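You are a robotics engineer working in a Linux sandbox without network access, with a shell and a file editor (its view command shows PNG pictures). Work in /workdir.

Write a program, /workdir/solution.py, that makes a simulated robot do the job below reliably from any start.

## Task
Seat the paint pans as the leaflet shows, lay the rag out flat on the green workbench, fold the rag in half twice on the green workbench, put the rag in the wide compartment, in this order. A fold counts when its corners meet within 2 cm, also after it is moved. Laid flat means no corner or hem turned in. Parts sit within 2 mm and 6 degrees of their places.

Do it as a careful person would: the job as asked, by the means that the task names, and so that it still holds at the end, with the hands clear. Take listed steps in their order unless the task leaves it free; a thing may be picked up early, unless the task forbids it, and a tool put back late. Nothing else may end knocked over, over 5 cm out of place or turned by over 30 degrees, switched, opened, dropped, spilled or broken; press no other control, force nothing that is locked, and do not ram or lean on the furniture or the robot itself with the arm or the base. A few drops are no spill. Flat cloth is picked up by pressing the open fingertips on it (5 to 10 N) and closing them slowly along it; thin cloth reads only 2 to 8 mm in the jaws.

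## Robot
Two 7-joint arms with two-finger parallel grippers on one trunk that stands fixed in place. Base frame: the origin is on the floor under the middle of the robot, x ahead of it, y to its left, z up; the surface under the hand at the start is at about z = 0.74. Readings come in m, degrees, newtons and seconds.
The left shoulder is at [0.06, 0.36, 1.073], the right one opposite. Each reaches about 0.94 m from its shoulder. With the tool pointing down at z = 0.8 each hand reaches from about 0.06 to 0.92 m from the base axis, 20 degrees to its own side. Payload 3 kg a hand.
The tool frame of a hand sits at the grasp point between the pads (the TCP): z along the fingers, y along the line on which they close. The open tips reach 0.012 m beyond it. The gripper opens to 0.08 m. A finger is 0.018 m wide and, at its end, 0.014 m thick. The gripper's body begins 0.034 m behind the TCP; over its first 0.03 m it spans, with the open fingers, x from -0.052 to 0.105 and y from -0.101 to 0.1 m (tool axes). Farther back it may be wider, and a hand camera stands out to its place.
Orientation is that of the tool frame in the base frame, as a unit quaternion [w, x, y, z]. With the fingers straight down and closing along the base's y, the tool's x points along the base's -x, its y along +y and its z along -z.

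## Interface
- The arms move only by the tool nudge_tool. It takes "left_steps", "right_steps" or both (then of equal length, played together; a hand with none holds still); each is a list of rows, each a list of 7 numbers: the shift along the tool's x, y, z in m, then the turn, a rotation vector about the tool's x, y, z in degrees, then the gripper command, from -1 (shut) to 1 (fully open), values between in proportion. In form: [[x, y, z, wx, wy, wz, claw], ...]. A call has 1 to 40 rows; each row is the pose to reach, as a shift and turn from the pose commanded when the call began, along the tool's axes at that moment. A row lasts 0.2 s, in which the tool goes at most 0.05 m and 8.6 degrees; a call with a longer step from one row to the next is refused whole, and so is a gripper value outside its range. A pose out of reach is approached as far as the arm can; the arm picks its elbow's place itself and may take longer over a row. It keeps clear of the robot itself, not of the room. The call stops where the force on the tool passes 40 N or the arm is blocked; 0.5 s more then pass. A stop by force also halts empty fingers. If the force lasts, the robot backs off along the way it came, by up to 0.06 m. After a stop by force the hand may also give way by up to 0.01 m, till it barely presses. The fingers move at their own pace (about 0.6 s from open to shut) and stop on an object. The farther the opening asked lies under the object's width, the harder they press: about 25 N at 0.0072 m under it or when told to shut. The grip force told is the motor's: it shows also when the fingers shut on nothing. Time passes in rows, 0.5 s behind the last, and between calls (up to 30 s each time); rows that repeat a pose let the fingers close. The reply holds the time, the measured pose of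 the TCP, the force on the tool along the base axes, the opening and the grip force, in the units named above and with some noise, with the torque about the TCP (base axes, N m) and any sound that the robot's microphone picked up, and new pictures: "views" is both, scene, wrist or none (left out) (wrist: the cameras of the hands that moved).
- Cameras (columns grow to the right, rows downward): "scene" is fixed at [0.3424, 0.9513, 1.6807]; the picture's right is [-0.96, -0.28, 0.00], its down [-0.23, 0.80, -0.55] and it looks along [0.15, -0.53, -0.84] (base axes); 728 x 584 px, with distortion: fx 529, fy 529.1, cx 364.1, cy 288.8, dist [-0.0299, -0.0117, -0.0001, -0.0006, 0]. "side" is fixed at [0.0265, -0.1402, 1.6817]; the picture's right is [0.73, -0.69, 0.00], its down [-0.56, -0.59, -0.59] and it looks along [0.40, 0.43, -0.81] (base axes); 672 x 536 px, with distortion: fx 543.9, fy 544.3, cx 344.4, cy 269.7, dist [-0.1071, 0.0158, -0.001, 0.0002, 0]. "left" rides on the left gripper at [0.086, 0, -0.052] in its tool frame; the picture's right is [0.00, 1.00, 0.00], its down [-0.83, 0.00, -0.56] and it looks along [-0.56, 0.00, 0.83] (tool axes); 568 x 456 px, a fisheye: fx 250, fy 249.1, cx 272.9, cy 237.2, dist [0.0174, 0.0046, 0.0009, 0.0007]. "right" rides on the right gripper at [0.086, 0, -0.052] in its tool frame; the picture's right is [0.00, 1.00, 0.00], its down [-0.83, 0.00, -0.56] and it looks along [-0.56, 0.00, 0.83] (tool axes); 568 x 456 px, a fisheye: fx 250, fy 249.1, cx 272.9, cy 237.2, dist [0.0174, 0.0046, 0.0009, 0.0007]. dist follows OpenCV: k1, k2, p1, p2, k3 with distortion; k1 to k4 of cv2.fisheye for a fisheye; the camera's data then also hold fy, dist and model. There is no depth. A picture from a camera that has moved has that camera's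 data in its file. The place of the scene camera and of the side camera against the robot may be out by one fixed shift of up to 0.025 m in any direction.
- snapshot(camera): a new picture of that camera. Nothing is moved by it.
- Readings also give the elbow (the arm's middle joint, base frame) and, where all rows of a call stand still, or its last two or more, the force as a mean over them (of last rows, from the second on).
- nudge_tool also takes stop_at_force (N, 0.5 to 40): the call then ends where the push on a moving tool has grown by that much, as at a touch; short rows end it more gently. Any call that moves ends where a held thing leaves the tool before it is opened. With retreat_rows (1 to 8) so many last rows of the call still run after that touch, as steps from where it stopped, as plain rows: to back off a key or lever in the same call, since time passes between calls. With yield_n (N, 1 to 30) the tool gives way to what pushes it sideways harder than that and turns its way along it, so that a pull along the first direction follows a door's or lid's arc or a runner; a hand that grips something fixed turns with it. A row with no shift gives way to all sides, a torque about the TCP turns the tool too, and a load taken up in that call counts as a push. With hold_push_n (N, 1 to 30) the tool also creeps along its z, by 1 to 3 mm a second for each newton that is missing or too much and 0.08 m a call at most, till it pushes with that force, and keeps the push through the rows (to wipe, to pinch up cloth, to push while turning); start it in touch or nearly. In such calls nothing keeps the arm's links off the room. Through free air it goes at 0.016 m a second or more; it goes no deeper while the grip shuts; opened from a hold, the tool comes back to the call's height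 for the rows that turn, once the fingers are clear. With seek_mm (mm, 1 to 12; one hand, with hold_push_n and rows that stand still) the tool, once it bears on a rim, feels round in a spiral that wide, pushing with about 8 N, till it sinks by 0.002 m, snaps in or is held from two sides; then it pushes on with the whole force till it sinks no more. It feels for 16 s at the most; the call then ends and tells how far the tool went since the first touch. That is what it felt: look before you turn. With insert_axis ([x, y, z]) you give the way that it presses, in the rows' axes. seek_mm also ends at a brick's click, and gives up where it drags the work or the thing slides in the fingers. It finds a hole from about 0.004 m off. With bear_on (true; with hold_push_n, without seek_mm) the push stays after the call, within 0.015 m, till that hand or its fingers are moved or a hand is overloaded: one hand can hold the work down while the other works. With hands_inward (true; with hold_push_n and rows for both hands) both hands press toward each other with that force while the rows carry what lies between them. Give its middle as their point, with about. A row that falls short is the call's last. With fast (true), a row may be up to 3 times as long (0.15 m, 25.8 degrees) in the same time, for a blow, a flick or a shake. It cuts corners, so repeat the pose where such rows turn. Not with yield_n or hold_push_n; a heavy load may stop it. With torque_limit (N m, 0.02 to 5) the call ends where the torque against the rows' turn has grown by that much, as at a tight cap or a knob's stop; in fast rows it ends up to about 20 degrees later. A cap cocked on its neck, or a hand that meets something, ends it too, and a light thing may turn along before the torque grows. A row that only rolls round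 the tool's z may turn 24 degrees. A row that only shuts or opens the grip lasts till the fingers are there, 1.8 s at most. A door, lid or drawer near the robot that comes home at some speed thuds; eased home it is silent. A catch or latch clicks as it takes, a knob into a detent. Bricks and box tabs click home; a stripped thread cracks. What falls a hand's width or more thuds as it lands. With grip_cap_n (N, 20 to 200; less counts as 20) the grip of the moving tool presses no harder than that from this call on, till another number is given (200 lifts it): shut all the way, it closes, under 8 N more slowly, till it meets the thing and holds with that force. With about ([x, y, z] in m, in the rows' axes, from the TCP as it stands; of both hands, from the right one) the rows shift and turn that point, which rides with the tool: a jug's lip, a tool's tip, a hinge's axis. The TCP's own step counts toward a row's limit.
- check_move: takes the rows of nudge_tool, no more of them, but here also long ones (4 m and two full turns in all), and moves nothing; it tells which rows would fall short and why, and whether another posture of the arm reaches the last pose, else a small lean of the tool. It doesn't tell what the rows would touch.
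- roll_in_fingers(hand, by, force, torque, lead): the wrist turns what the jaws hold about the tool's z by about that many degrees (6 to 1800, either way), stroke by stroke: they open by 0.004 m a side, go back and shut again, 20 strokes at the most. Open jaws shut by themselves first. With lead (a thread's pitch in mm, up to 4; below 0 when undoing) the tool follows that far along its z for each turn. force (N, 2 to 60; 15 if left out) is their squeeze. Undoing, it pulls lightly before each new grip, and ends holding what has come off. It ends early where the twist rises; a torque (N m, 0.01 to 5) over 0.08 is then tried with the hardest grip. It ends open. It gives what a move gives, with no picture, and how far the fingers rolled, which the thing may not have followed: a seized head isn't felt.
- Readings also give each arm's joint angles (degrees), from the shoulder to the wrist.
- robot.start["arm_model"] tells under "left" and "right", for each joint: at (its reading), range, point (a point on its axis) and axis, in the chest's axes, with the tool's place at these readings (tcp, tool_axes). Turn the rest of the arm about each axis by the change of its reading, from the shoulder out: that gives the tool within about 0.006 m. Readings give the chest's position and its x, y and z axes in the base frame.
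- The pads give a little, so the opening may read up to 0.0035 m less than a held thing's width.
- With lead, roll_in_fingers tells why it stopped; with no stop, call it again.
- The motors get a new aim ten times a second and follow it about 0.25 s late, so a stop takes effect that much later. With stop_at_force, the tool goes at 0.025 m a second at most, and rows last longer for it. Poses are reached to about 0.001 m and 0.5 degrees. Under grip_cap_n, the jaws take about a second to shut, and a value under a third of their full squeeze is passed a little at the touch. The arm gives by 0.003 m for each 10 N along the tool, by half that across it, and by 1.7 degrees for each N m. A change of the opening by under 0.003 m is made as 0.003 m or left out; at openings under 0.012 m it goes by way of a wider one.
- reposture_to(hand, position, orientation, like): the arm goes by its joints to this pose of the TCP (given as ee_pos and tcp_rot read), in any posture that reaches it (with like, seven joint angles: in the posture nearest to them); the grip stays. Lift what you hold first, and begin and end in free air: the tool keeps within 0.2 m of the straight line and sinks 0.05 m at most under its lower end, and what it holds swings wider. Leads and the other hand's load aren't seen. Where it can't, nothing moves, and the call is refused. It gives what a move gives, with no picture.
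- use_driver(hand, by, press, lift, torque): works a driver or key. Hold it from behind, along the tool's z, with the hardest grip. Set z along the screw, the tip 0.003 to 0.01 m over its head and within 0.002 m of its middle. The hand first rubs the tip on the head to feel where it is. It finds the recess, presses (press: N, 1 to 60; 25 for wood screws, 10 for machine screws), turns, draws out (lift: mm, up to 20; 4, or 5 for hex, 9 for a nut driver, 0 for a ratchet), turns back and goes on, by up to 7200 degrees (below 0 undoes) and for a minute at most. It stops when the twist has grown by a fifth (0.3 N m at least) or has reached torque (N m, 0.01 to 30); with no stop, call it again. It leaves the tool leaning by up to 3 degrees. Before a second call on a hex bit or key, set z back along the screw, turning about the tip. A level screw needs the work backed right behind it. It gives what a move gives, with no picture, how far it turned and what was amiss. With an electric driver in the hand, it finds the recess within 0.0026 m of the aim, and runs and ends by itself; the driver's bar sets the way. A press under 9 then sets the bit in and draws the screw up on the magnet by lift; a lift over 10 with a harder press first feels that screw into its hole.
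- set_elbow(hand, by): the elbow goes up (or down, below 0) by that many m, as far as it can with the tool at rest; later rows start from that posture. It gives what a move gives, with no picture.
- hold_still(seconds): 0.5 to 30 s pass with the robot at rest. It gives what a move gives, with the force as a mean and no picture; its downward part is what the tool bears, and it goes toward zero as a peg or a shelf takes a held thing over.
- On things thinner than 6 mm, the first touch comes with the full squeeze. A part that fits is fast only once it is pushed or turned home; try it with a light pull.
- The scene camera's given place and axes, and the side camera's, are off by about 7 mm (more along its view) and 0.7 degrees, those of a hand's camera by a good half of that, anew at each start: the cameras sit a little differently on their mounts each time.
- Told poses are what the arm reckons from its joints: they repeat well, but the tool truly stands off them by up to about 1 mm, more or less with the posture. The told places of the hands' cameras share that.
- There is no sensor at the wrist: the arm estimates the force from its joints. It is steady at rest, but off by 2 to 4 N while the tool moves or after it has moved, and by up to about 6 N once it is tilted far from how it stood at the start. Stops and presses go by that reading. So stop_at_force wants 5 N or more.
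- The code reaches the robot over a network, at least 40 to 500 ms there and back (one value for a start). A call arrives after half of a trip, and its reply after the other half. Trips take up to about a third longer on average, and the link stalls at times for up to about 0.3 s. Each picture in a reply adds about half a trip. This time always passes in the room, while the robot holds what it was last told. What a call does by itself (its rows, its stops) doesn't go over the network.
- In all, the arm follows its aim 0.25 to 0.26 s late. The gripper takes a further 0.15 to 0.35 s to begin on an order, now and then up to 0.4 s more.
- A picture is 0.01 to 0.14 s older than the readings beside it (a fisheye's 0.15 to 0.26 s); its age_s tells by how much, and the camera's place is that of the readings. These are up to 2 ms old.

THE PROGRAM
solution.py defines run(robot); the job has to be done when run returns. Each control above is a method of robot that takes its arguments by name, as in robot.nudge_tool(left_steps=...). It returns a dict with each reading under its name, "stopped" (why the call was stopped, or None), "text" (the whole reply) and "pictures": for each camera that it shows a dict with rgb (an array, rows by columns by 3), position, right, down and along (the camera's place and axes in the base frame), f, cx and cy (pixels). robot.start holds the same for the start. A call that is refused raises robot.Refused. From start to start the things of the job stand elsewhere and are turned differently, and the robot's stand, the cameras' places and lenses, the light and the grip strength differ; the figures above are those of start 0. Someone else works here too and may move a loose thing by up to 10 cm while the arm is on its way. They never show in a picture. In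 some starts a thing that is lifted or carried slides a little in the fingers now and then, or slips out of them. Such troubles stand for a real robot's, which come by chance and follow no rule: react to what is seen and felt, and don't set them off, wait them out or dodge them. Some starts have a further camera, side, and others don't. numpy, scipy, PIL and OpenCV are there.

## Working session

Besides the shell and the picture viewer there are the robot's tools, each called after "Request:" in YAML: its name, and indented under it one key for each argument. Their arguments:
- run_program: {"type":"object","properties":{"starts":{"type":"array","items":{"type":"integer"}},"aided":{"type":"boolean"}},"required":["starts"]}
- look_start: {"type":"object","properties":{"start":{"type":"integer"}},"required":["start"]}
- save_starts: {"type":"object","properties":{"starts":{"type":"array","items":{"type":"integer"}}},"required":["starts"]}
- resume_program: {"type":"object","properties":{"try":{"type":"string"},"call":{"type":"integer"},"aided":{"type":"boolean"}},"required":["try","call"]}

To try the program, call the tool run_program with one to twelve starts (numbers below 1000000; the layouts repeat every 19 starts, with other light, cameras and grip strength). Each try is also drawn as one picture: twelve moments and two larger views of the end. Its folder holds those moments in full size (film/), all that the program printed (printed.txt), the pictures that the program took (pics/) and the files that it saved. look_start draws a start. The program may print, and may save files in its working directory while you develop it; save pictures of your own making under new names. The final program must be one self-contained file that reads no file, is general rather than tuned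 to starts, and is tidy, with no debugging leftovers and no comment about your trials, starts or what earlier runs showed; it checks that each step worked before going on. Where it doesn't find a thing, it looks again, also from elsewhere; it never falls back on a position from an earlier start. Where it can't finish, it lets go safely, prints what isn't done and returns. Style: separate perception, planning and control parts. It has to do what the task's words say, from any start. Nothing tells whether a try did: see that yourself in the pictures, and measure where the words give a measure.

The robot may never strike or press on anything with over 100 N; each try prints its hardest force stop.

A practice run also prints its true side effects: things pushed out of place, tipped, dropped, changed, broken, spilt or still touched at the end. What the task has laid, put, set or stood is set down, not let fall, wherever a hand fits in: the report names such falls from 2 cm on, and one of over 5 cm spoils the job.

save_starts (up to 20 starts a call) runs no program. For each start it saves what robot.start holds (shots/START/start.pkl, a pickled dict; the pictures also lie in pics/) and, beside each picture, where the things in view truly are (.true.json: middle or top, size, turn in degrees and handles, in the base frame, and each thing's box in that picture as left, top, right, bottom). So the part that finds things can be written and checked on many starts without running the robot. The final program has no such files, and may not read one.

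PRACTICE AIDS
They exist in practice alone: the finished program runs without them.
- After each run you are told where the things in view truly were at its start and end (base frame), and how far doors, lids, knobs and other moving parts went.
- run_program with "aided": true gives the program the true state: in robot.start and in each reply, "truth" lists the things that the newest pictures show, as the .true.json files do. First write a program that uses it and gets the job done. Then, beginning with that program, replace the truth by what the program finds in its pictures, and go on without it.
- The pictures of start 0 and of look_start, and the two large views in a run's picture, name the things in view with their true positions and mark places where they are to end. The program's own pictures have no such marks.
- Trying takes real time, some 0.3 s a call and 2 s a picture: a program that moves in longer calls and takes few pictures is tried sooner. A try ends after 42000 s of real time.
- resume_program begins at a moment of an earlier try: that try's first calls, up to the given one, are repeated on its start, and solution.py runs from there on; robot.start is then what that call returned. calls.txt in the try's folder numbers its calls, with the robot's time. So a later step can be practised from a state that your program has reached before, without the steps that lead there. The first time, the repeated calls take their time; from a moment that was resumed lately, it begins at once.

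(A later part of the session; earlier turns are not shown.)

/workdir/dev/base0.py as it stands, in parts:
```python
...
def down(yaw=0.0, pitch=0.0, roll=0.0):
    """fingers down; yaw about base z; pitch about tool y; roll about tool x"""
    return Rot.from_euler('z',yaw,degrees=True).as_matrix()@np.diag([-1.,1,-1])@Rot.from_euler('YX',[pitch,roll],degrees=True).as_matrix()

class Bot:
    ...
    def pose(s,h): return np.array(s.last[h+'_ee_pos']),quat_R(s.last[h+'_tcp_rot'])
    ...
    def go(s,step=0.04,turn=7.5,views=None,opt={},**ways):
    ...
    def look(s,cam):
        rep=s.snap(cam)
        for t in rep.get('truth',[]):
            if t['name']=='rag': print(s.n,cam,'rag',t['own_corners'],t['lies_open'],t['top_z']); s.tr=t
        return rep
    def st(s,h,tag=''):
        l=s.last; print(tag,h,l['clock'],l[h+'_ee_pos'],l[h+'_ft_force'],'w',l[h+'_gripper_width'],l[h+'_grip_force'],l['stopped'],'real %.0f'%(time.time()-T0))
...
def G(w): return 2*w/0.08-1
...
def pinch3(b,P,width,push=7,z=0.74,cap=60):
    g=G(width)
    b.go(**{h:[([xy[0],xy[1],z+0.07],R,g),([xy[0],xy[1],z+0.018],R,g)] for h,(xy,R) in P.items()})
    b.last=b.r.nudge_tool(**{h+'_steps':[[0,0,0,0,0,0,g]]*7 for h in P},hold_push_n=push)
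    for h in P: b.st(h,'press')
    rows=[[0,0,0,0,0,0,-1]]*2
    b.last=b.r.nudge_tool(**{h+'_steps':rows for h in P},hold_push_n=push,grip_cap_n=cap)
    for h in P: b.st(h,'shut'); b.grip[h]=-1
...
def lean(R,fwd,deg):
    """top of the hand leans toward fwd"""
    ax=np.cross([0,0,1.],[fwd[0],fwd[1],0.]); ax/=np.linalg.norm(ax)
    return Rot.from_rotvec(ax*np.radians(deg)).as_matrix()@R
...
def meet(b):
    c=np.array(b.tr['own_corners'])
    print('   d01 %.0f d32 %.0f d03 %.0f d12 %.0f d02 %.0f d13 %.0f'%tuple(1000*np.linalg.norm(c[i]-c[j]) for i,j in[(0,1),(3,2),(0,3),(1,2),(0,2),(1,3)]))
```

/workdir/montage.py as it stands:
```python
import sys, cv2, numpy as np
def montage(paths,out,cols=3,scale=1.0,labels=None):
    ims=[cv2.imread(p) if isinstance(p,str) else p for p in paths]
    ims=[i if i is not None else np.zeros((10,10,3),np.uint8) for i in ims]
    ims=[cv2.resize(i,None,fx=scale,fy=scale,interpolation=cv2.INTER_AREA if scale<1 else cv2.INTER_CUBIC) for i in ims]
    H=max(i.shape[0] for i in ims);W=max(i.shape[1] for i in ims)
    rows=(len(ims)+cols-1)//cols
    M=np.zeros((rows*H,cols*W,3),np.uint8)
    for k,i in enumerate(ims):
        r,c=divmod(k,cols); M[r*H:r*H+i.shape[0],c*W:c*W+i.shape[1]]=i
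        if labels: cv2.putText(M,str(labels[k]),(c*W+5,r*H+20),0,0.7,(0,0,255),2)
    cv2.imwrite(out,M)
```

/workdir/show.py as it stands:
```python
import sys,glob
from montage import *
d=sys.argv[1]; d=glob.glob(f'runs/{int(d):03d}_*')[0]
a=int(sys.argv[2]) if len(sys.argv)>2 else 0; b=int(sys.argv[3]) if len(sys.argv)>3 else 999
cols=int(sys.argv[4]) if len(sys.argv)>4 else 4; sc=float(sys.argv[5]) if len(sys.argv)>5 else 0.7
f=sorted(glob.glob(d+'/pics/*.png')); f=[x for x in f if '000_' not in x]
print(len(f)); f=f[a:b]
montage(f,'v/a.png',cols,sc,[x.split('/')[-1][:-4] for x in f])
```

Request:
resume_program:
  try: "011_start1"
  call: 84
  aided: true

```text
start 1: the program ran to its end; ended at 189 s after 19 calls; force stops 0; side effects: none; picture: runs/012_start1/film.png
truly, at the start (base frame, m): yellow paint pan middle [0.408, 0.63, 0.756], turned 1.0 degrees; orange paint pan middle [0.33, 0.54, 0.756], turned 36.0 degrees; red paint pan middle [0.408, 0.466, 0.756], turned 0.0 degrees; pink paint pan middle [0.315, 0.387, 0.755], turned 90.0 degrees; purple paint pan middle [0.321, 0.699, 0.756], turned -43.0 degrees; blue paint pan middle [0.408, 0.384, 0.756], turned 3.0 degrees; teal paint pan middle [0.408, 0.548, 0.756], turned -3.0 degrees; green paint pan middle [0.345, 0.466, 0.756], turned -1.0 degrees; brown paint pan middle [0.345, 0.63, 0.756], turned 0.0 degrees; black paint pan middle [0.377, 0.76, 0.756], turned 108.0 degrees; rag middle [0.515, 0.011, 0.767], its own corners [[0.563, 0.024, 0.741], [0.497, 0.104, 0.741], [0.566, 0.063, 0.797], [0.497, -0.11, 0.741]], 21% lying open; green workbench top [0.707, 0.518, 0.74], turned 90.0 degrees; wide compartment top [0.577, 0.641, 0.755], turned 90.0 degrees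; paint board middle [0.515, 0.548, 0.75], turned -90.0 degrees; sketch box middle [0.577, 0.548, 0.761], turned -90.0 degrees
truly, at the end (base frame, m): yellow paint pan middle [0.408, 0.63, 0.756], turned 1.0 degrees; orange paint pan middle [0.33, 0.54, 0.756], turned 36.0 degrees; red paint pan middle [0.408, 0.466, 0.756], turned 0.0 degrees; pink paint pan middle [0.315, 0.387, 0.755], turned 90.0 degrees; purple paint pan middle [0.321, 0.699, 0.756], turned -43.0 degrees; blue paint pan middle [0.408, 0.384, 0.756], turned 3.0 degrees; teal paint pan middle [0.408, 0.548, 0.756], turned -3.0 degrees; green paint pan middle [0.345, 0.466, 0.756], turned -1.0 degrees; brown paint pan middle [0.345, 0.63, 0.756], turned 0.0 degrees; black paint pan middle [0.377, 0.76, 0.756], turned 108.0 degrees; rag middle [0.509, 0.054, 0.743], its own corners [[0.582, -0.107, 0.743], [0.58, -0.103, 0.741], [0.581, 0.214, 0.741], [0.583, 0.209, 0.743]], 50% lying open; green workbench top [0.707, 0.518, 0.74], turned 90.0 degrees; wide compartment top [0.577, 0.641, 0.755], turned 90.0 degrees; sketch box middle [0.577, 0.548, 0.761], turned -90.0 degrees; paint board middle [0.515, 0.548, 0.75], turned -90.0 degrees
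1 right rag [[0.744, -0.099, 0.741], [0.431, -0.103, 0.741], [0.427, 0.213, 0.741], [0.74, 0.204, 0.741]] 0.97 0.757
press left 167.1 [0.5839, 0.1863, 0.754] [-2.4, 2.7, 9.1] w 0.0504 0.3 None real 107
press right 167.1 [0.5875, -0.0795, 0.7544] [-1.1, -0.3, 7.3] w 0.0496 0.1 None real 107
shut left 172.9 [0.5848, 0.1857, 0.7539] [-1.1, -0.1, 6.6] w 0.0027 8.3 None real 125
shut right 172.9 [0.5881, -0.0797, 0.7542] [-0.8, -0.5, 7.5] w 0.0029 6.2 None real 125
2 left rag [[0.725, -0.105, 0.741], [0.452, -0.103, 0.741], [0.448, 0.214, 0.741], [0.719, 0.211, 0.741]] 0.87 0.767
3 right rag [[0.725, -0.105, 0.741], [0.452, -0.103, 0.741], [0.448, 0.214, 0.741], [0.719, 0.211, 0.741]] 0.87 0.767
4 left rag [[0.667, -0.104, 0.763], [0.657, -0.101, 0.761], [0.658, 0.215, 0.761], [0.679, 0.207, 0.763]] 0.1 0.918
   d01 11 d32 23 d03 311 d12 316 d02 319 d13 309
5 left rag [[0.616, -0.106, 0.743], [0.613, -0.102, 0.741], [0.616, 0.213, 0.741], [0.622, 0.207, 0.741]] 0.22 0.867
   d01 5 d32 8 d03 313 d12 315 d02 319 d13 309
6 left rag [[0.583, -0.106, 0.743], [0.581, -0.102, 0.741], [0.581, 0.215, 0.741], [0.583, 0.21, 0.743]] 0.49 0.773
   d01 5 d32 6 d03 316 d12 317 d02 321 d13 312
7 left rag [[0.582, -0.107, 0.743], [0.58, -0.103, 0.741], [0.581, 0.214, 0.741], [0.583, 0.209, 0.743]] 0.5 0.755
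   d01 5 d32 6 d03 316 d12 317 d02 321 d13 312
8 left rag [[0.582, -0.107, 0.743], [0.58, -0.103, 0.741], [0.581, 0.214, 0.741], [0.583, 0.209, 0.743]] 0.5 0.755
   d01 5 d32 6 d03 316 d12 317 d02 321 d13 312
9 right rag [[0.582, -0.107, 0.743], [0.58, -0.103, 0.741], [0.581, 0.214, 0.741], [0.583, 0.209, 0.743]] 0.5 0.755
```

```bash
cd /workdir; tail -2 runs/012*/calls.txt; python3 show.py 12 1 19 4 0.75
```

```text
102 189.2 s nudge_tool
103 189.3 s snapshot
9
```

View /workdir/v/a.png

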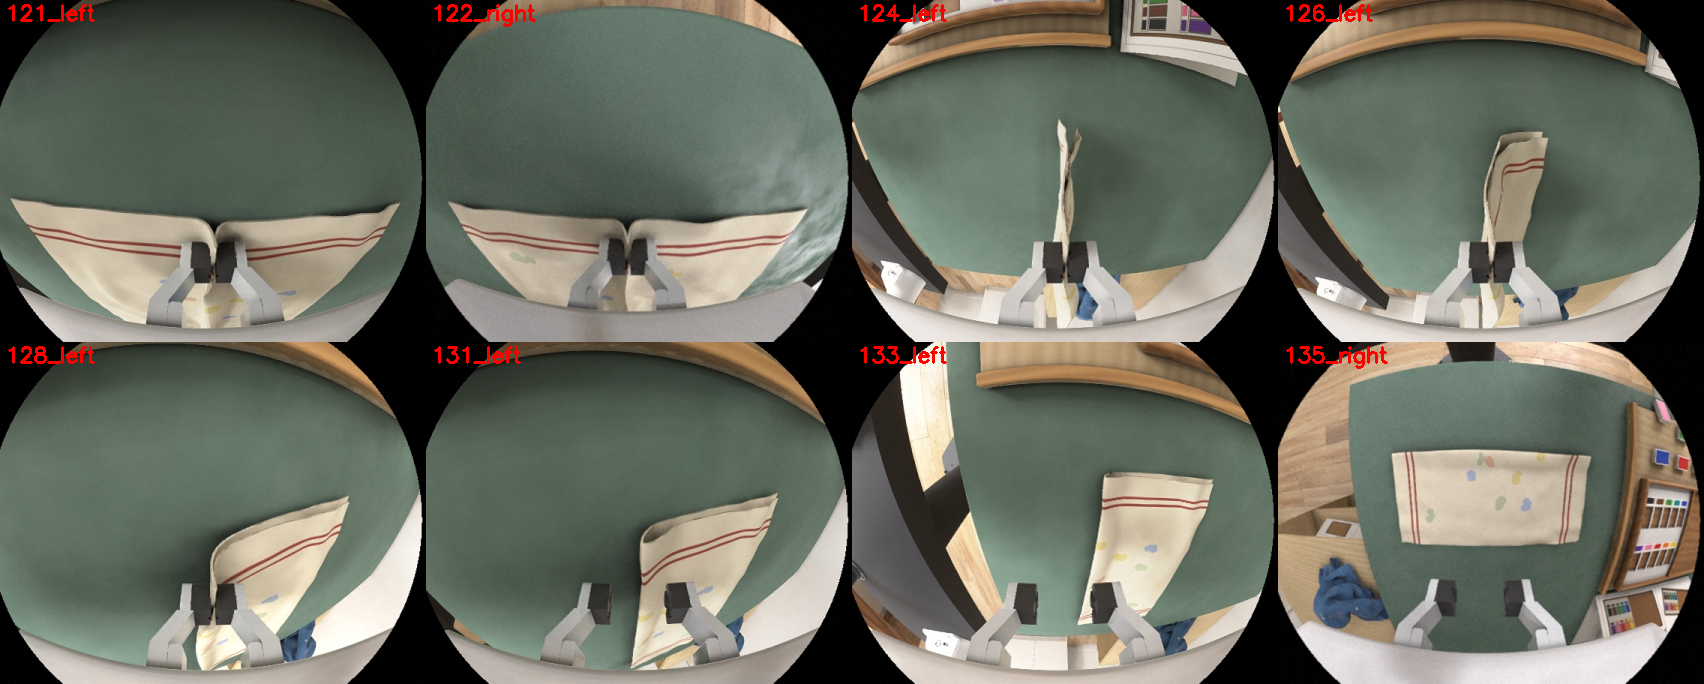

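```bash
cd /workdir && cat > dev/e2.py <<'E'
def run(robot):
    b=Bot(robot); b.look('right')
    c=np.array(b.tr['own_corners']); m=np.array(b.tr['centre'])
    x,y=0.515,c[:,1].mean()
    b.go(left=[([0.62,0.36,0.9],down(-110,-20))])
    pinch3(b,{'right':((x,y),down(0))},0.05); b.look('right');b.look('left')
    b.go(right=[([x,y,0.80],),([x,y,0.93],),([x,y+0.08,0.93],)],step=0.02); b.look('left'); b.look('right');meet(b)
    f=(0,-1)
    b.go(right=[([x,y+0.06,0.90],),([x,y-0.02,0.865],)],step=0.015); b.look('left');meet(b)
    b.go(right=[([x,y-0.09,0.80],lean(down(),f,10)),([x,y-0.14,0.772],lean(down(),f,20))],step=0.02); b.look('right');meet(b)
    b.go(right=[([x,y-0.145,0.772],None,G(0.02)),([x,y-0.155,0.774],None,G(0.03)),([x,y-0.16,0.777],),([x,y-0.19,0.80],),([x,y-0.19,0.87],down()),([x+0.02,y-0.07,0.88],down(0,15))],step=0.02); b.look('right');meet(b)
E
cat dev/base0.py dev/e2.py > solution.py
```

```text
(no output)
```

Request:
resume_program:
  try: "012_start1"
  call: 102
  aided: true

```text
start 1: the program ran to its end; ended at 212 s after 16 calls; force stops 0; side effects: none; picture: runs/013_start1/film.png
truly, at the start (base frame, m): yellow paint pan middle [0.408, 0.63, 0.756], turned 1.0 degrees; orange paint pan middle [0.33, 0.54, 0.756], turned 36.0 degrees; red paint pan middle [0.408, 0.466, 0.756], turned 0.0 degrees; pink paint pan middle [0.315, 0.387, 0.755], turned 90.0 degrees; purple paint pan middle [0.321, 0.699, 0.756], turned -43.0 degrees; blue paint pan middle [0.408, 0.384, 0.756], turned 3.0 degrees; teal paint pan middle [0.408, 0.548, 0.756], turned -3.0 degrees; green paint pan middle [0.345, 0.466, 0.756], turned -1.0 degrees; brown paint pan middle [0.345, 0.63, 0.756], turned 0.0 degrees; black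 paint pan middle [0.377, 0.76, 0.756], turned 108.0 degrees; rag middle [0.515, 0.011, 0.767], its own corners [[0.563, 0.024, 0.741], [0.497, 0.104, 0.741], [0.566, 0.063, 0.797], [0.497, -0.11, 0.741]], 21% lying open; green workbench top [0.707, 0.518, 0.74], turned 90.0 degrees; wide compartment top [0.577, 0.641, 0.755], turned 90.0 degrees; paint board middle [0.515, 0.548, 0.75], turned -90.0 degrees; sketch box middle [0.577, 0.548, 0.761], turned -90.0 degrees
truly, at the end (base frame, m): yellow paint pan middle [0.408, 0.63, 0.756], turned 1.0 degrees; orange paint pan middle [0.33, 0.54, 0.756], turned 36.0 degrees; red paint pan middle [0.408, 0.466, 0.756], turned 0.0 degrees; pink paint pan middle [0.315, 0.387, 0.755], turned 90.0 degrees; purple paint pan middle [0.321, 0.699, 0.756], turned -43.0 degrees; blue paint pan middle [0.408, 0.384, 0.756], turned 3.0 degrees; teal paint pan middle [0.408, 0.548, 0.756], turned -3.0 degrees; green paint pan middle [0.345, 0.466, 0.756], turned -1.0 degrees; brown paint pan middle [0.345, 0.63, 0.756], turned 0.0 degrees; black paint pan middle [0.377, 0.76, 0.756], turned 108.0 degrees; rag middle [0.508, 0.008, 0.754], its own corners [[0.588, 0.048, 0.741], [0.483, -0.011, 0.741], [0.493, 0.153, 0.741], [0.593, 0.048, 0.759]], 32% lying open; green workbench top [0.707, 0.518, 0.74], turned 90.0 degrees; wide compartment top [0.577, 0.641, 0.755], turned 90.0 degrees; sketch box middle [0.577, 0.548, 0.761], turned -90.0 degrees; paint leaflet middle [0.828, 0.502, 0.873], turned -92.0 degrees; paint board middle [0.515, 0.548, 0.75], turned -90.0 degrees
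1 right rag [[0.582, -0.107, 0.743], [0.58, -0.103, 0.741], [0.581, 0.214, 0.741], [0.583, 0.209, 0.743]] 0.5 0.755
press right 195.4 [0.5153, 0.0542, 0.7547] [-1.3, -3.2, 7.3] w 0.05 0.5 None real 95
shut right 198.3 [0.5161, 0.0548, 0.7547] [-0.3, -3.1, 6.6] w 0.0021 36.0 None real 106
2 right rag [[0.582, -0.086, 0.743], [0.581, -0.093, 0.741], [0.581, 0.207, 0.741], [0.585, 0.19, 0.742]] 0.46 0.762
3 left rag [[0.582, -0.086, 0.743], [0.581, -0.093, 0.741], [0.581, 0.207, 0.741], [0.585, 0.19, 0.742]] 0.45 0.762
4 left rag [[0.575, 0.106, 0.767], [0.485, 0.009, 0.741], [0.514, 0.174, 0.742], [0.576, 0.145, 0.767]] 0.16 0.928
5 right rag [[0.575, 0.107, 0.767], [0.485, 0.009, 0.741], [0.514, 0.174, 0.742], [0.576, 0.134, 0.767]] 0.16 0.928
   d01 136 d32 78 d03 27 d12 168 d02 94 d13 157
6 left rag [[0.579, 0.095, 0.741], [0.485, 0.008, 0.741], [0.513, 0.175, 0.741], [0.561, 0.141, 0.749]] 0.19 0.867
   d01 128 d32 59 d03 50 d12 169 d02 104 d13 153
7 right rag [[0.589, 0.052, 0.741], [0.483, -0.006, 0.741], [0.494, 0.157, 0.741], [0.594, 0.052, 0.759]] 0.31 0.782
   d01 121 d32 146 d03 19 d12 163 d02 142 d13 127
8 right rag [[0.588, 0.048, 0.741], [0.483, -0.011, 0.741], [0.493, 0.153, 0.741], [0.593, 0.048, 0.759]] 0.32 0.78
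   d01 120 d32 146 d03 19 d12 164 d02 142 d13 126
```

```bash
cd /workdir; tail -2 runs/013*/calls.txt; python3 show.py 13 1 19 4 0.75
```

```text
117 211.5 s nudge_tool
118 211.7 s snapshot
8
```

View /workdir/v/a.png

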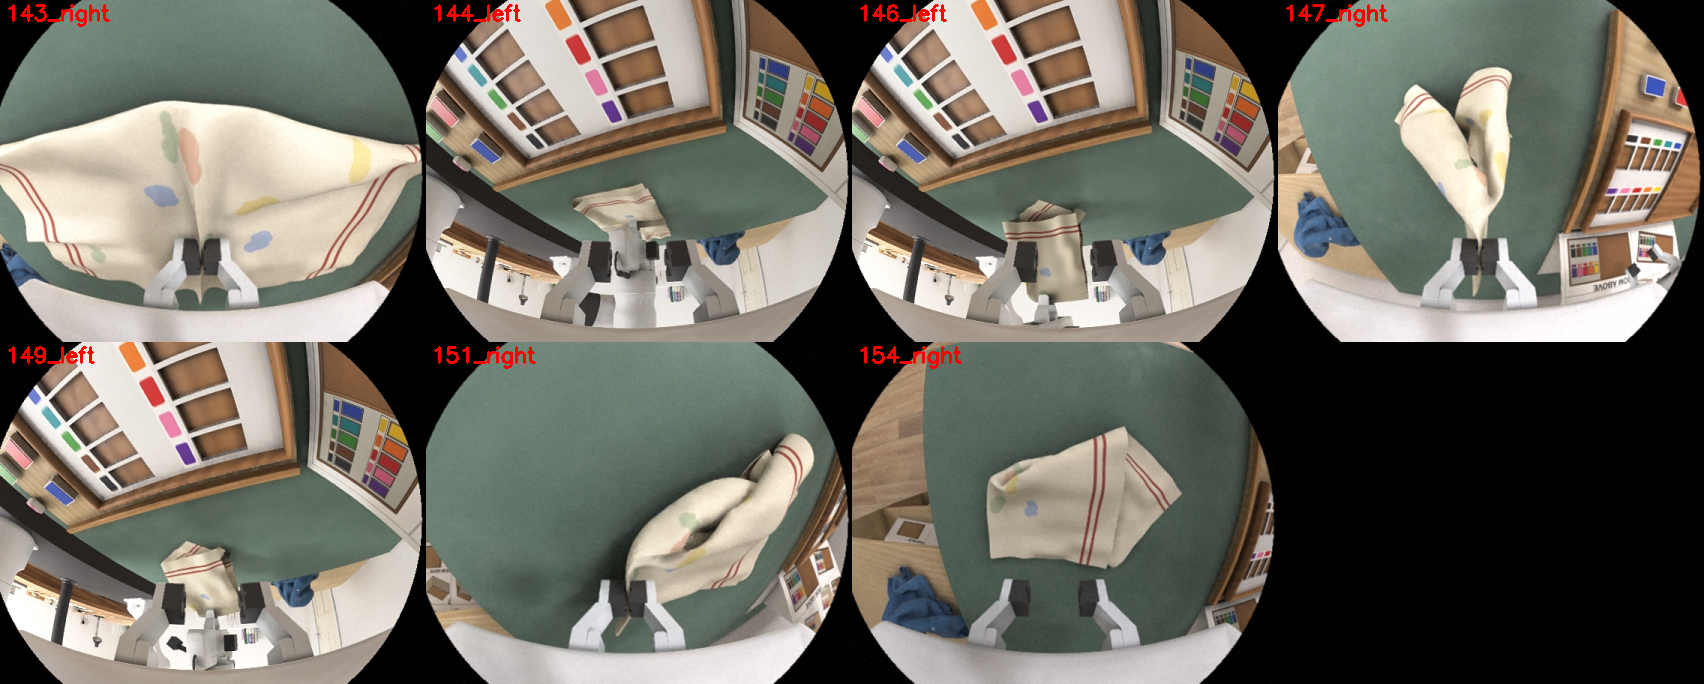

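```bash
cd /workdir && cat >> dev/base0.py <<'E'
def t2(b,h,xy,R,width,push,n,tag,cap=60):
    g=G(width); z=0.74
    b.go(**{h:[([xy[0],xy[1],z+0.04],R,g),([xy[0],xy[1],z+0.018],R,g)]})
    b.last=b.r.nudge_tool(**{h+'_steps':[[0,0,0,0,0,0,g]]*7},hold_push_n=push)
    t=b.last['clock']; z0=b.last[h+'_ee_pos'][2]
    rows=[[0,0,0.00005*(-1)**i*(n>6),0,0,0,G(float(w))] for i,w in enumerate(np.linspace(width,0.013,n+1)[1:])]+[[0,0,0,0,0,0,-1]]*2
    b.last=b.r.nudge_tool(**{h+'_steps':rows},hold_push_n=push,grip_cap_n=cap)
    print(tag,f"z {z0} {b.last[h+'_ee_pos'][2]} t {b.last['clock']-t:.1f} w {b.last[h+'_gripper_width']} F {b.last[h+'_grip_force']} {b.last[h+'_ft_force']}")
    b.look(h)
    rows=[[0,0,0,0,0,0,g]]*2
    b.last=b.r.nudge_tool(**{h+'_steps':rows},hold_push_n=push); b.grip[h]=g
    p,_=b.pose(h); b.go(**{h:[(p+[0,0,0.03],)]})
E
cat > dev/e2.py <<'E'
def run(robot):
    b=Bot(robot); y=0.053
    t2(b,'right',(0.565,y),down(0),0.05,7,10,'slow open-edge')
    t2(b,'right',(0.565,y),down(0),0.078,7,0,'wide open-edge')
    t2(b,'right',(0.565,y),down(0),0.05,15,0,'hard open-edge')
    t2(b,'right',(0.58,y),down(0),0.05,7,0,'on the edge')
    t2(b,'right',(0.45,y),down(0),0.05,7,0,'fold edge')
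    t2(b,'right',(0.515,y),down(0),0.078,12,15,'centre wide hard slow')
E
cat dev/base0.py dev/e2.py > solution.py
```

```text
(no output)
```

Request:
resume_program:
  try: "012_start1"
  call: 102
  aided: true

```text
start 1: the program ran to its end; ended at 269 s after 36 calls; force stops 0; side effects: none; picture: runs/014_start1/film.png
truly, at the start (base frame, m): yellow paint pan middle [0.408, 0.63, 0.756], turned 1.0 degrees; orange paint pan middle [0.33, 0.54, 0.756], turned 36.0 degrees; red paint pan middle [0.408, 0.466, 0.756], turned 0.0 degrees; pink paint pan middle [0.315, 0.387, 0.755], turned 90.0 degrees; purple paint pan middle [0.321, 0.699, 0.756], turned -43.0 degrees; blue paint pan middle [0.408, 0.384, 0.756], turned 3.0 degrees; teal paint pan middle [0.408, 0.548, 0.756], turned -3.0 degrees; green paint pan middle [0.345, 0.466, 0.756], turned -1.0 degrees; brown paint pan middle [0.345, 0.63, 0.756], turned 0.0 degrees; black paint pan middle [0.377, 0.76, 0.756], turned 108.0 degrees; rag middle [0.515, 0.011, 0.767], its own corners [[0.563, 0.024, 0.741], [0.497, 0.104, 0.741], [0.566, 0.063, 0.797], [0.497, -0.11, 0.741]], 21% lying open; green workbench top [0.707, 0.518, 0.74], turned 90.0 degrees; wide compartment top [0.577, 0.641, 0.755], turned 90.0 degrees; paint board middle [0.515, 0.548, 0.75], turned -90.0 degrees; sketch box middle [0.577, 0.548, 0.761], turned -90.0 degrees
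truly, at the end (base frame, m): yellow paint pan middle [0.408, 0.63, 0.756], turned 1.0 degrees; orange paint pan middle [0.33, 0.54, 0.756], turned 36.0 degrees; red paint pan middle [0.408, 0.466, 0.756], turned 0.0 degrees; pink paint pan middle [0.315, 0.387, 0.755], turned 90.0 degrees; purple paint pan middle [0.321, 0.699, 0.756], turned -43.0 degrees; blue paint pan middle [0.408, 0.384, 0.756], turned 3.0 degrees; teal paint pan middle [0.408, 0.548, 0.756], turned -3.0 degrees; green paint pan middle [0.345, 0.466, 0.756], turned -1.0 degrees; brown paint pan middle [0.345, 0.63, 0.756], turned 0.0 degrees; black paint pan middle [0.377, 0.76, 0.756], turned 108.0 degrees; rag middle [0.52, 0.064, 0.743], its own corners [[0.591, -0.093, 0.743], [0.591, -0.091, 0.741], [0.593, 0.224, 0.741], [0.6, 0.207, 0.742]], 50% lying open; green workbench top [0.707, 0.518, 0.74], turned 90.0 degrees; wide compartment top [0.577, 0.641, 0.755], turned 90.0 degrees; sketch box middle [0.577, 0.548, 0.761], turned -90.0 degrees; paint board middle [0.515, 0.548, 0.75], turned -90.0 degrees
slow open-edge z 0.7552 0.7553 t 8.2 w 0.0029 F 4.8 [1.0, -2.2, 5.9]
1 right rag [[0.598, -0.083, 0.742], [0.588, -0.093, 0.741], [0.588, 0.205, 0.741], [0.597, 0.185, 0.741]] 0.48 0.758
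wide open-edge z 0.7552 0.7552 t 5.8 w 0.0042 F 10.7 [-1.0, -2.4, 7.0]
2 right rag [[0.607, -0.064, 0.743], [0.603, -0.064, 0.741], [0.6, 0.187, 0.741], [0.604, 0.168, 0.741]] 0.43 0.772
hard open-edge z 0.7549 0.755 t 5.8 w 0.0044 F 8.3 [1.7, -1.8, 16.5]
3 right rag [[0.603, -0.077, 0.743], [0.601, -0.071, 0.741], [0.603, 0.199, 0.741], [0.61, 0.181, 0.742]] 0.46 0.763
on the edge z 0.7554 0.7554 t 5.9 w 0.0034 F 5.0 [-0.3, -1.3, 7.2]
4 right rag [[0.605, -0.078, 0.743], [0.603, -0.072, 0.741], [0.604, 0.204, 0.741], [0.61, 0.189, 0.742]] 0.47 0.758
fold edge z 0.7546 0.7553 t 3.1 w 0.0084 F 16.6 [-1.3, -2.4, 7.6]
5 right rag [[0.575, -0.093, 0.743], [0.575, -0.091, 0.741], [0.58, 0.213, 0.741], [0.587, 0.201, 0.743]] 0.46 0.766
centre wide hard slow z 0.7544 0.7545 t 12.2 w 0.0042 F 8.2 [0.1, -4.8, 12.9]
6 right rag [[0.588, -0.062, 0.743], [0.588, -0.06, 0.741], [0.592, 0.187, 0.741], [0.598, 0.171, 0.742]] 0.38 0.784
```

```bash
cd /workdir; python3 show.py 14 0 19 3 0.8
```

```text
6
```

View /workdir/v/a.png

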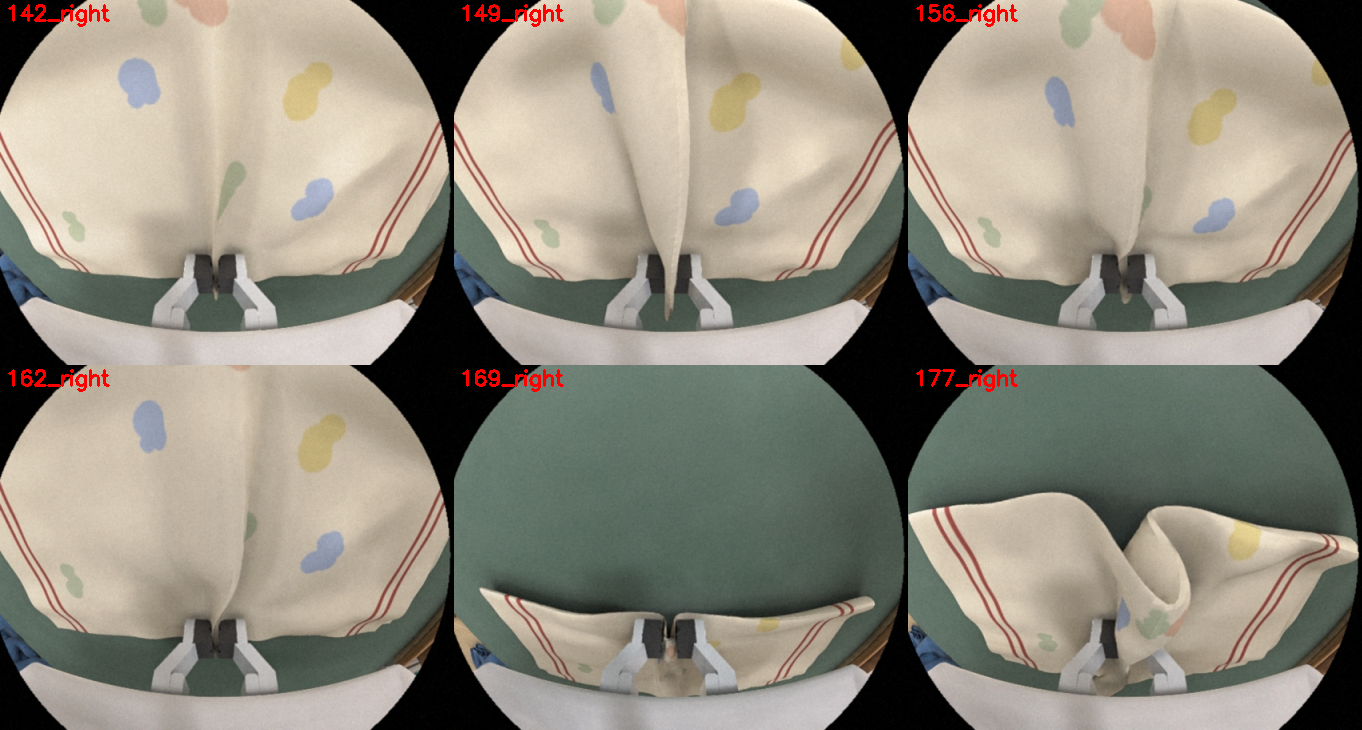

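```bash
cd /workdir
cat > dev/e2.py <<'E'
def run(robot):
    b=Bot(robot); b.look('right')
    c=np.array(b.tr['own_corners']); m=np.array(b.tr['centre'])
    x,y=0.525,c[:,1].mean()
    b.go(left=[([0.62,0.36,0.9],down(-110,-5))])
    pinch3(b,{'right':((x,y),down(0))},0.079,push=9); b.look('right')
    b.go(right=[([x,y,0.80],),([x,y,0.92],),([x,y+0.08,0.92],)],step=0.02); b.look('left'); b.look('right');meet(b)
    f=(0,-1)
    b.go(right=[([x,y+0.06,0.89],),([x,y-0.02,0.855],)],step=0.015); b.look('left');meet(b)
    b.go(right=[([x,y-0.09,0.80],lean(down(),f,10)),([x,y-0.14,0.772],lean(down(),f,20))],step=0.02); b.look('right');meet(b)
    b.go(right=[([x,y-0.145,0.772],None,G(0.02)),([x,y-0.155,0.774],None,G(0.03)),([x,y-0.16,0.777],),([x,y-0.19,0.80],),([x,y-0.19,0.87],down()),([x+0.02,y-0.07,0.88],down(0,15))],step=0.02); b.look('right');meet(b)
E
cat dev/base0.py dev/e2.py > solution.py
```

```text
(no output)
```

Request:
resume_program:
  try: "012_start1"
  call: 102
  aided: true

```text
start 1: the program ran to its end; ended at 212 s after 15 calls; force stops 0; side effects: none; picture: runs/015_start1/film.png
truly, at the start (base frame, m): yellow paint pan middle [0.408, 0.63, 0.756], turned 1.0 degrees; orange paint pan middle [0.33, 0.54, 0.756], turned 36.0 degrees; red paint pan middle [0.408, 0.466, 0.756], turned 0.0 degrees; pink paint pan middle [0.315, 0.387, 0.755], turned 90.0 degrees; purple paint pan middle [0.321, 0.699, 0.756], turned -43.0 degrees; blue paint pan middle [0.408, 0.384, 0.756], turned 3.0 degrees; teal paint pan middle [0.408, 0.548, 0.756], turned -3.0 degrees; green paint pan middle [0.345, 0.466, 0.756], turned -1.0 degrees; brown paint pan middle [0.345, 0.63, 0.756], turned 0.0 degrees; black paint pan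 middle [0.377, 0.76, 0.756], turned 108.0 degrees; rag middle [0.515, 0.011, 0.767], its own corners [[0.563, 0.024, 0.741], [0.497, 0.104, 0.741], [0.566, 0.063, 0.797], [0.497, -0.11, 0.741]], 21% lying open; green workbench top [0.707, 0.518, 0.74], turned 90.0 degrees; wide compartment top [0.577, 0.641, 0.755], turned 90.0 degrees; paint board middle [0.515, 0.548, 0.75], turned -90.0 degrees; sketch box middle [0.577, 0.548, 0.761], turned -90.0 degrees
truly, at the end (base frame, m): yellow paint pan middle [0.408, 0.63, 0.756], turned 1.0 degrees; orange paint pan middle [0.33, 0.54, 0.756], turned 36.0 degrees; red paint pan middle [0.408, 0.466, 0.756], turned 0.0 degrees; pink paint pan middle [0.315, 0.387, 0.755], turned 90.0 degrees; purple paint pan middle [0.321, 0.699, 0.756], turned -43.0 degrees; blue paint pan middle [0.408, 0.384, 0.756], turned 3.0 degrees; teal paint pan middle [0.408, 0.548, 0.756], turned -3.0 degrees; green paint pan middle [0.345, 0.466, 0.756], turned -1.0 degrees; brown paint pan middle [0.345, 0.63, 0.756], turned 0.0 degrees; black paint pan middle [0.377, 0.76, 0.756], turned 108.0 degrees; rag middle [0.513, -0.054, 0.746], its own corners [[0.59, 0.003, 0.741], [0.578, 0.018, 0.741], [0.603, 0.015, 0.743], [0.587, 0.006, 0.745]], 27% lying open; green workbench top [0.707, 0.518, 0.74], turned 90.0 degrees; wide compartment top [0.577, 0.641, 0.755], turned 90.0 degrees; sketch box middle [0.577, 0.548, 0.761], turned -90.0 degrees; paint leaflet middle [0.828, 0.502, 0.873], turned -92.0 degrees; paint board middle [0.515, 0.548, 0.75], turned -90.0 degrees
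1 right rag [[0.582, -0.107, 0.743], [0.58, -0.103, 0.741], [0.581, 0.214, 0.741], [0.583, 0.209, 0.743]] 0.5 0.755
press right 195.2 [0.5256, 0.0545, 0.7545] [-0.2, -3.9, 9.0] w 0.079 0.6 None real 11
shut right 198.5 [0.5257, 0.056, 0.7554] [-2.1, -0.8, 10.9] w 0.004 36.0 None real 22
2 right rag [[0.589, -0.067, 0.743], [0.588, -0.063, 0.741], [0.59, 0.177, 0.741], [0.589, 0.169, 0.743]] 0.39 0.775
3 left rag [[0.584, 0.104, 0.778], [0.578, 0.13, 0.777], [0.59, 0.164, 0.787], [0.585, 0.162, 0.788]] 0.09 0.931
4 right rag [[0.583, 0.132, 0.778], [0.577, 0.14, 0.777], [0.59, 0.17, 0.789], [0.584, 0.168, 0.789]] 0.07 0.931
   d01 10 d32 6 d03 38 d12 35 d02 40 d13 31
5 left rag [[0.591, 0.058, 0.741], [0.581, 0.084, 0.741], [0.605, 0.084, 0.743], [0.582, 0.1, 0.751]] 0.15 0.874
   d01 28 d32 29 d03 44 d12 24 d02 30 d13 19
6 right rag [[0.59, 0.017, 0.741], [0.578, 0.033, 0.741], [0.603, 0.03, 0.743], [0.575, 0.024, 0.748]] 0.24 0.795
   d01 20 d32 29 d03 18 d12 25 d02 18 d13 12
7 right rag [[0.59, 0.003, 0.741], [0.578, 0.018, 0.741], [0.603, 0.015, 0.743], [0.587, 0.006, 0.745]] 0.27 0.767
   d01 19 d32 18 d03 6 d12 25 d02 18 d13 16
```

```bash
cd /workdir; python3 show.py 15 1 19 3 0.8
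```

```text
7
```

View /workdir/v/a.png

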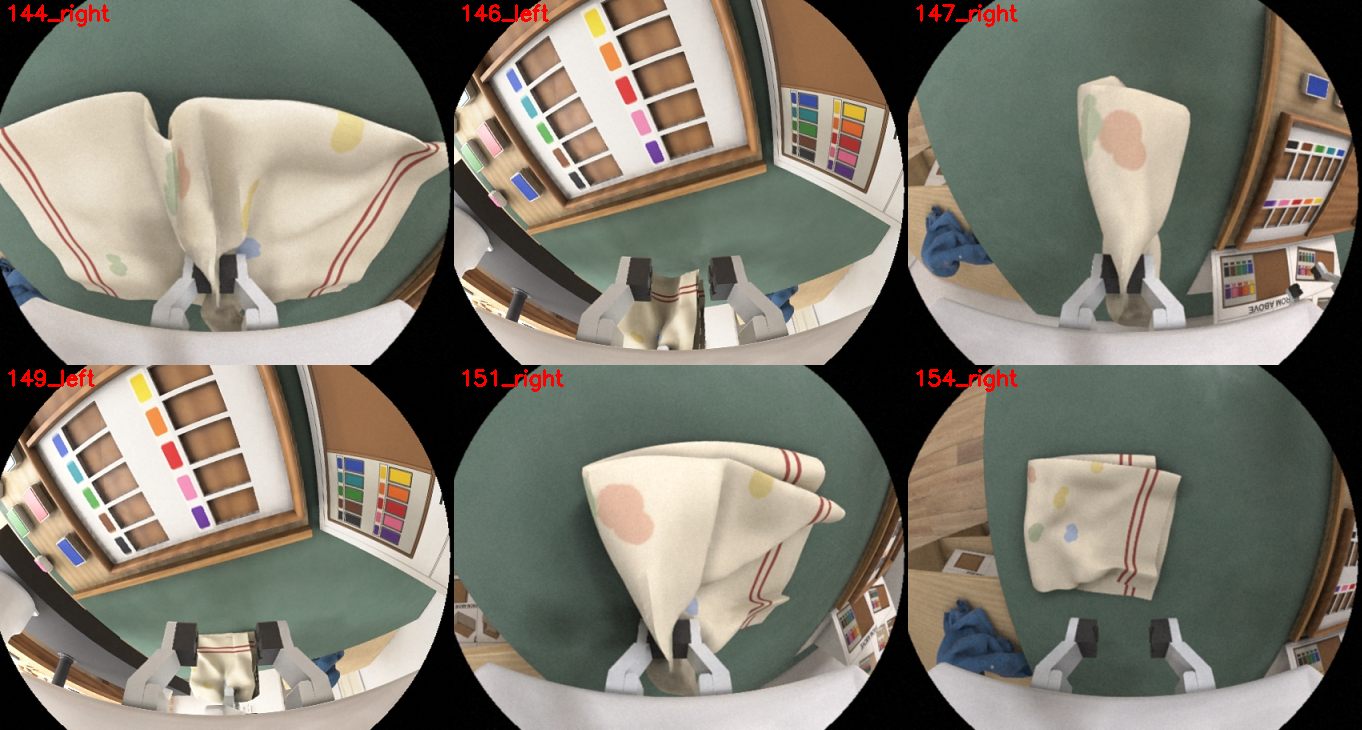

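```bash
cd /workdir && cat >> dev/base0.py <<'E'
def both3(b,pts,half,fwd,splay,step=0.02,**kw):
    """pts: (x,y,z,yaw,lean,grip)"""
    L=[];R=[]
    for p in pts:
        yw=p[3]
        v=np.array([-np.sin(np.radians(yw)),np.cos(np.radians(yw)),0])
        g=p[5] if len(p)>5 else None
        L.append((np.array(p[:3])+v*half,lean(lean(down(yw-90),v,splay),fwd,p[4]),g));R.append((np.array(p[:3])-v*half,lean(lean(down(yw+90),-v,splay),fwd,p[4]),g))
    b.go(left=L,right=R,step=step,**kw)
def pinch4(b,hands,push=8,cap=60):
    b.last=b.r.nudge_tool(**{h+'_steps':[[0,0,0,0,0,0,b.grip[h]]]*7 for h in hands},hold_push_n=push)
    for h in hands: b.st(h,'press')
    b.last=b.r.nudge_tool(**{h+'_steps':[[0,0,0,0,0,0,-1]]*2 for h in hands},hold_push_n=push,grip_cap_n=cap)
    for h in hands: b.st(h,'shut'); b.grip[h]=-1
E
cat > dev/e2.py <<'E'
def run(robot):
    b=Bot(robot); b.look('right')
    c=np.array(b.tr['own_corners']); m=np.array(b.tr['centre'])
    x,y=0.508,c[:,1].mean(); half=0.056; f=(0,-1); S=12; Y=-90
    b.go(right=[([0.40,-0.05,0.9],down(0))]); b.go(left=[([0.66,0.2,0.9],down(-180))])
    both3(b,[(x,y,0.85,Y,0,1)],0.09,f,S); b.st('left');b.st('right')
    both3(b,[(x,y,0.80,Y,0,1),(x,y,0.762,Y,0,1)],half,f,S); b.st('left');b.st('right'); print(b.last['text'][-300:])
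    pinch4(b,['left','right']); b.look('right'); b.look('left'); b.look('scene')
    both3(b,[(x,y,0.80,Y,0),(x,y,0.92,Y,0),(x,y+0.08,0.92,Y,0)],half,f,S); b.look('right'); meet(b)
    both3(b,[(x,y+0.06,0.89,Y,0),(x,y-0.02,0.855,Y,0)],half,f,S,step=0.015); b.look('right'); meet(b)
    both3(b,[(x,y-0.09,0.80,Y,10),(x,y-0.14,0.775,Y,18)],half,f,S); b.look('right'); meet(b)
    both3(b,[(x,y-0.145,0.775,Y,18,G(0.02)),(x,y-0.155,0.777,Y,18,G(0.03)),(x,y-0.16,0.78,Y,18),(x,y-0.19,0.80,Y,18),(x,y-0.19,0.87,Y,0)],half,f,S)
    b.go(left=[([0.66,0.1,0.95],),([0.5,0.3,0.95],down(-90))]); b.go(right=[([x+0.02,y-0.07,0.88],down(0,15))]); b.look('right');meet(b)
E
cat dev/base0.py dev/e2.py > solution.py
```

```text
(no output)
```

Request:
resume_program:
  try: "012_start1"
  call: 102
  aided: true

```text
start 1: the program ran to its end; ended at 229 s after 20 calls; force stops 0; side effects: none; picture: runs/016_start1/film.png
truly, at the start (base frame, m): yellow paint pan middle [0.408, 0.63, 0.756], turned 1.0 degrees; orange paint pan middle [0.33, 0.54, 0.756], turned 36.0 degrees; red paint pan middle [0.408, 0.466, 0.756], turned 0.0 degrees; pink paint pan middle [0.315, 0.387, 0.755], turned 90.0 degrees; purple paint pan middle [0.321, 0.699, 0.756], turned -43.0 degrees; blue paint pan middle [0.408, 0.384, 0.756], turned 3.0 degrees; teal paint pan middle [0.408, 0.548, 0.756], turned -3.0 degrees; green paint pan middle [0.345, 0.466, 0.756], turned -1.0 degrees; brown paint pan middle [0.345, 0.63, 0.756], turned 0.0 degrees; black paint pan middle [0.377, 0.76, 0.756], turned 108.0 degrees; rag middle [0.515, 0.011, 0.767], its own corners [[0.563, 0.024, 0.741], [0.497, 0.104, 0.741], [0.566, 0.063, 0.797], [0.497, -0.11, 0.741]], 21% lying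 open; green workbench top [0.707, 0.518, 0.74], turned 90.0 degrees; wide compartment top [0.577, 0.641, 0.755], turned 90.0 degrees; paint board middle [0.515, 0.548, 0.75], turned -90.0 degrees; sketch box middle [0.577, 0.548, 0.761], turned -90.0 degrees
truly, at the end (base frame, m): yellow paint pan middle [0.408, 0.63, 0.756], turned 1.0 degrees; orange paint pan middle [0.33, 0.54, 0.756], turned 36.0 degrees; red paint pan middle [0.408, 0.466, 0.756], turned 0.0 degrees; pink paint pan middle [0.315, 0.387, 0.755], turned 90.0 degrees; purple paint pan middle [0.321, 0.699, 0.756], turned -43.0 degrees; blue paint pan middle [0.408, 0.384, 0.756], turned 3.0 degrees; teal paint pan middle [0.408, 0.548, 0.756], turned -3.0 degrees; green paint pan middle [0.345, 0.466, 0.756], turned -1.0 degrees; brown paint pan middle [0.345, 0.63, 0.756], turned 0.0 degrees; black paint pan middle [0.377, 0.76, 0.756], turned 108.0 degrees; rag middle [0.513, -0.042, 0.745], its own corners [[0.592, 0.019, 0.741], [0.585, 0.031, 0.742], [0.592, 0.034, 0.744], [0.585, 0.036, 0.746]], 26% lying open; green workbench top [0.707, 0.518, 0.74], turned 90.0 degrees; wide compartment top [0.577, 0.641, 0.755], turned 90.0 degrees; sketch box middle [0.577, 0.548, 0.761], turned -90.0 degrees; paint board middle [0.515, 0.548, 0.75], turned -90.0 degrees; paint leaflet middle [0.828, 0.502, 0.873], turned -92.0 degrees
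1 right rag [[0.582, -0.107, 0.743], [0.58, -0.103, 0.741], [0.581, 0.214, 0.741], [0.583, 0.209, 0.743]] 0.5 0.755
 left 197.3 [0.5988, 0.0534, 0.8502] [-0.8, 1.8, 0.1] w 0.0798 0.1 None real 6
 right 197.3 [0.4174, 0.0537, 0.8497] [-0.4, -2.1, -1.2] w 0.08 0.0 None real 6
 left 200.5 [0.5636, 0.0527, 0.7616] [-1.7, 1.4, -0.2] w 0.0798 0.1 None real 9
 right 200.5 [0.4526, 0.053, 0.7622] [0.3, -2.0, 0.0] w 0.08 0.1 None real 9
5.4, 19.3, 84.9]
right_elbow: [0.2572, -0.207, 1.284]
left joints allow a turn about the tool's z of: [90.0, -20.0]
right joints allow a turn about the tool's z of: [110.0, -310.0]
chest position: [-0.0002, -0.0001, 1.073]
chest axes: [[1.0, 0.0, 0.0001], [0.0, 1.0, 0.0001], [-0.0001, -0.0001, 1.0]]
press left 202.7 [0.5633, 0.0525, 0.7566] [0.3, 2.7, 8.6] w 0.0798 0.1 None real 15
press right 202.7 [0.4538, 0.0539, 0.7562] [-0.8, -1.8, 6.0] w 0.08 0.1 None real 15
shut left 208.5 [0.5627, 0.0516, 0.7565] [0.7, -1.0, 6.7] w 0.0044 36.3 None real 33
shut right 208.5 [0.4545, 0.0538, 0.7559] [-1.2, -1.6, 7.9] w 0.0055 9.0 None real 33
2 right rag [[0.581, -0.073, 0.743], [0.578, -0.072, 0.741], [0.591, 0.166, 0.741], [0.591, 0.16, 0.743]] 0.39 0.774
3 left rag [[0.581, -0.073, 0.743], [0.578, -0.072, 0.741], [0.591, 0.166, 0.741], [0.591, 0.16, 0.743]] 0.39 0.774
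4 scene rag [[0.581, -0.073, 0.743], [0.578, -0.072, 0.741], [0.591, 0.166, 0.741], [0.591, 0.16, 0.743]] 0.39 0.774
5 right rag [[0.587, 0.113, 0.778], [0.583, 0.121, 0.775], [0.59, 0.122, 0.778], [0.585, 0.144, 0.781]] 0.06 0.932
   d01 9 d32 23 d03 31 d12 8 d02 9 d13 24
6 right rag [[0.59, 0.07, 0.741], [0.583, 0.088, 0.741], [0.59, 0.091, 0.742], [0.585, 0.097, 0.741]] 0.12 0.871
   d01 19 d32 8 d03 27 d12 8 d02 21 d13 9
7 right rag [[0.592, 0.022, 0.741], [0.585, 0.033, 0.742], [0.591, 0.037, 0.744], [0.585, 0.039, 0.746]] 0.22 0.792
   d01 13 d32 7 d03 19 d12 7 d02 15 d13 7
8 right rag [[0.592, 0.019, 0.741], [0.585, 0.031, 0.742], [0.592, 0.034, 0.744], [0.585, 0.036, 0.746]] 0.26 0.761
   d01 14 d32 8 d03 19 d12 8 d02 15 d13 6
```

```bash
cd /workdir; python3 show.py 16 1 19 4 0.75; tail -2 runs/016*/calls.txt
```

```text
8
121 228.6 s nudge_tool
122 228.7 s snapshot
```

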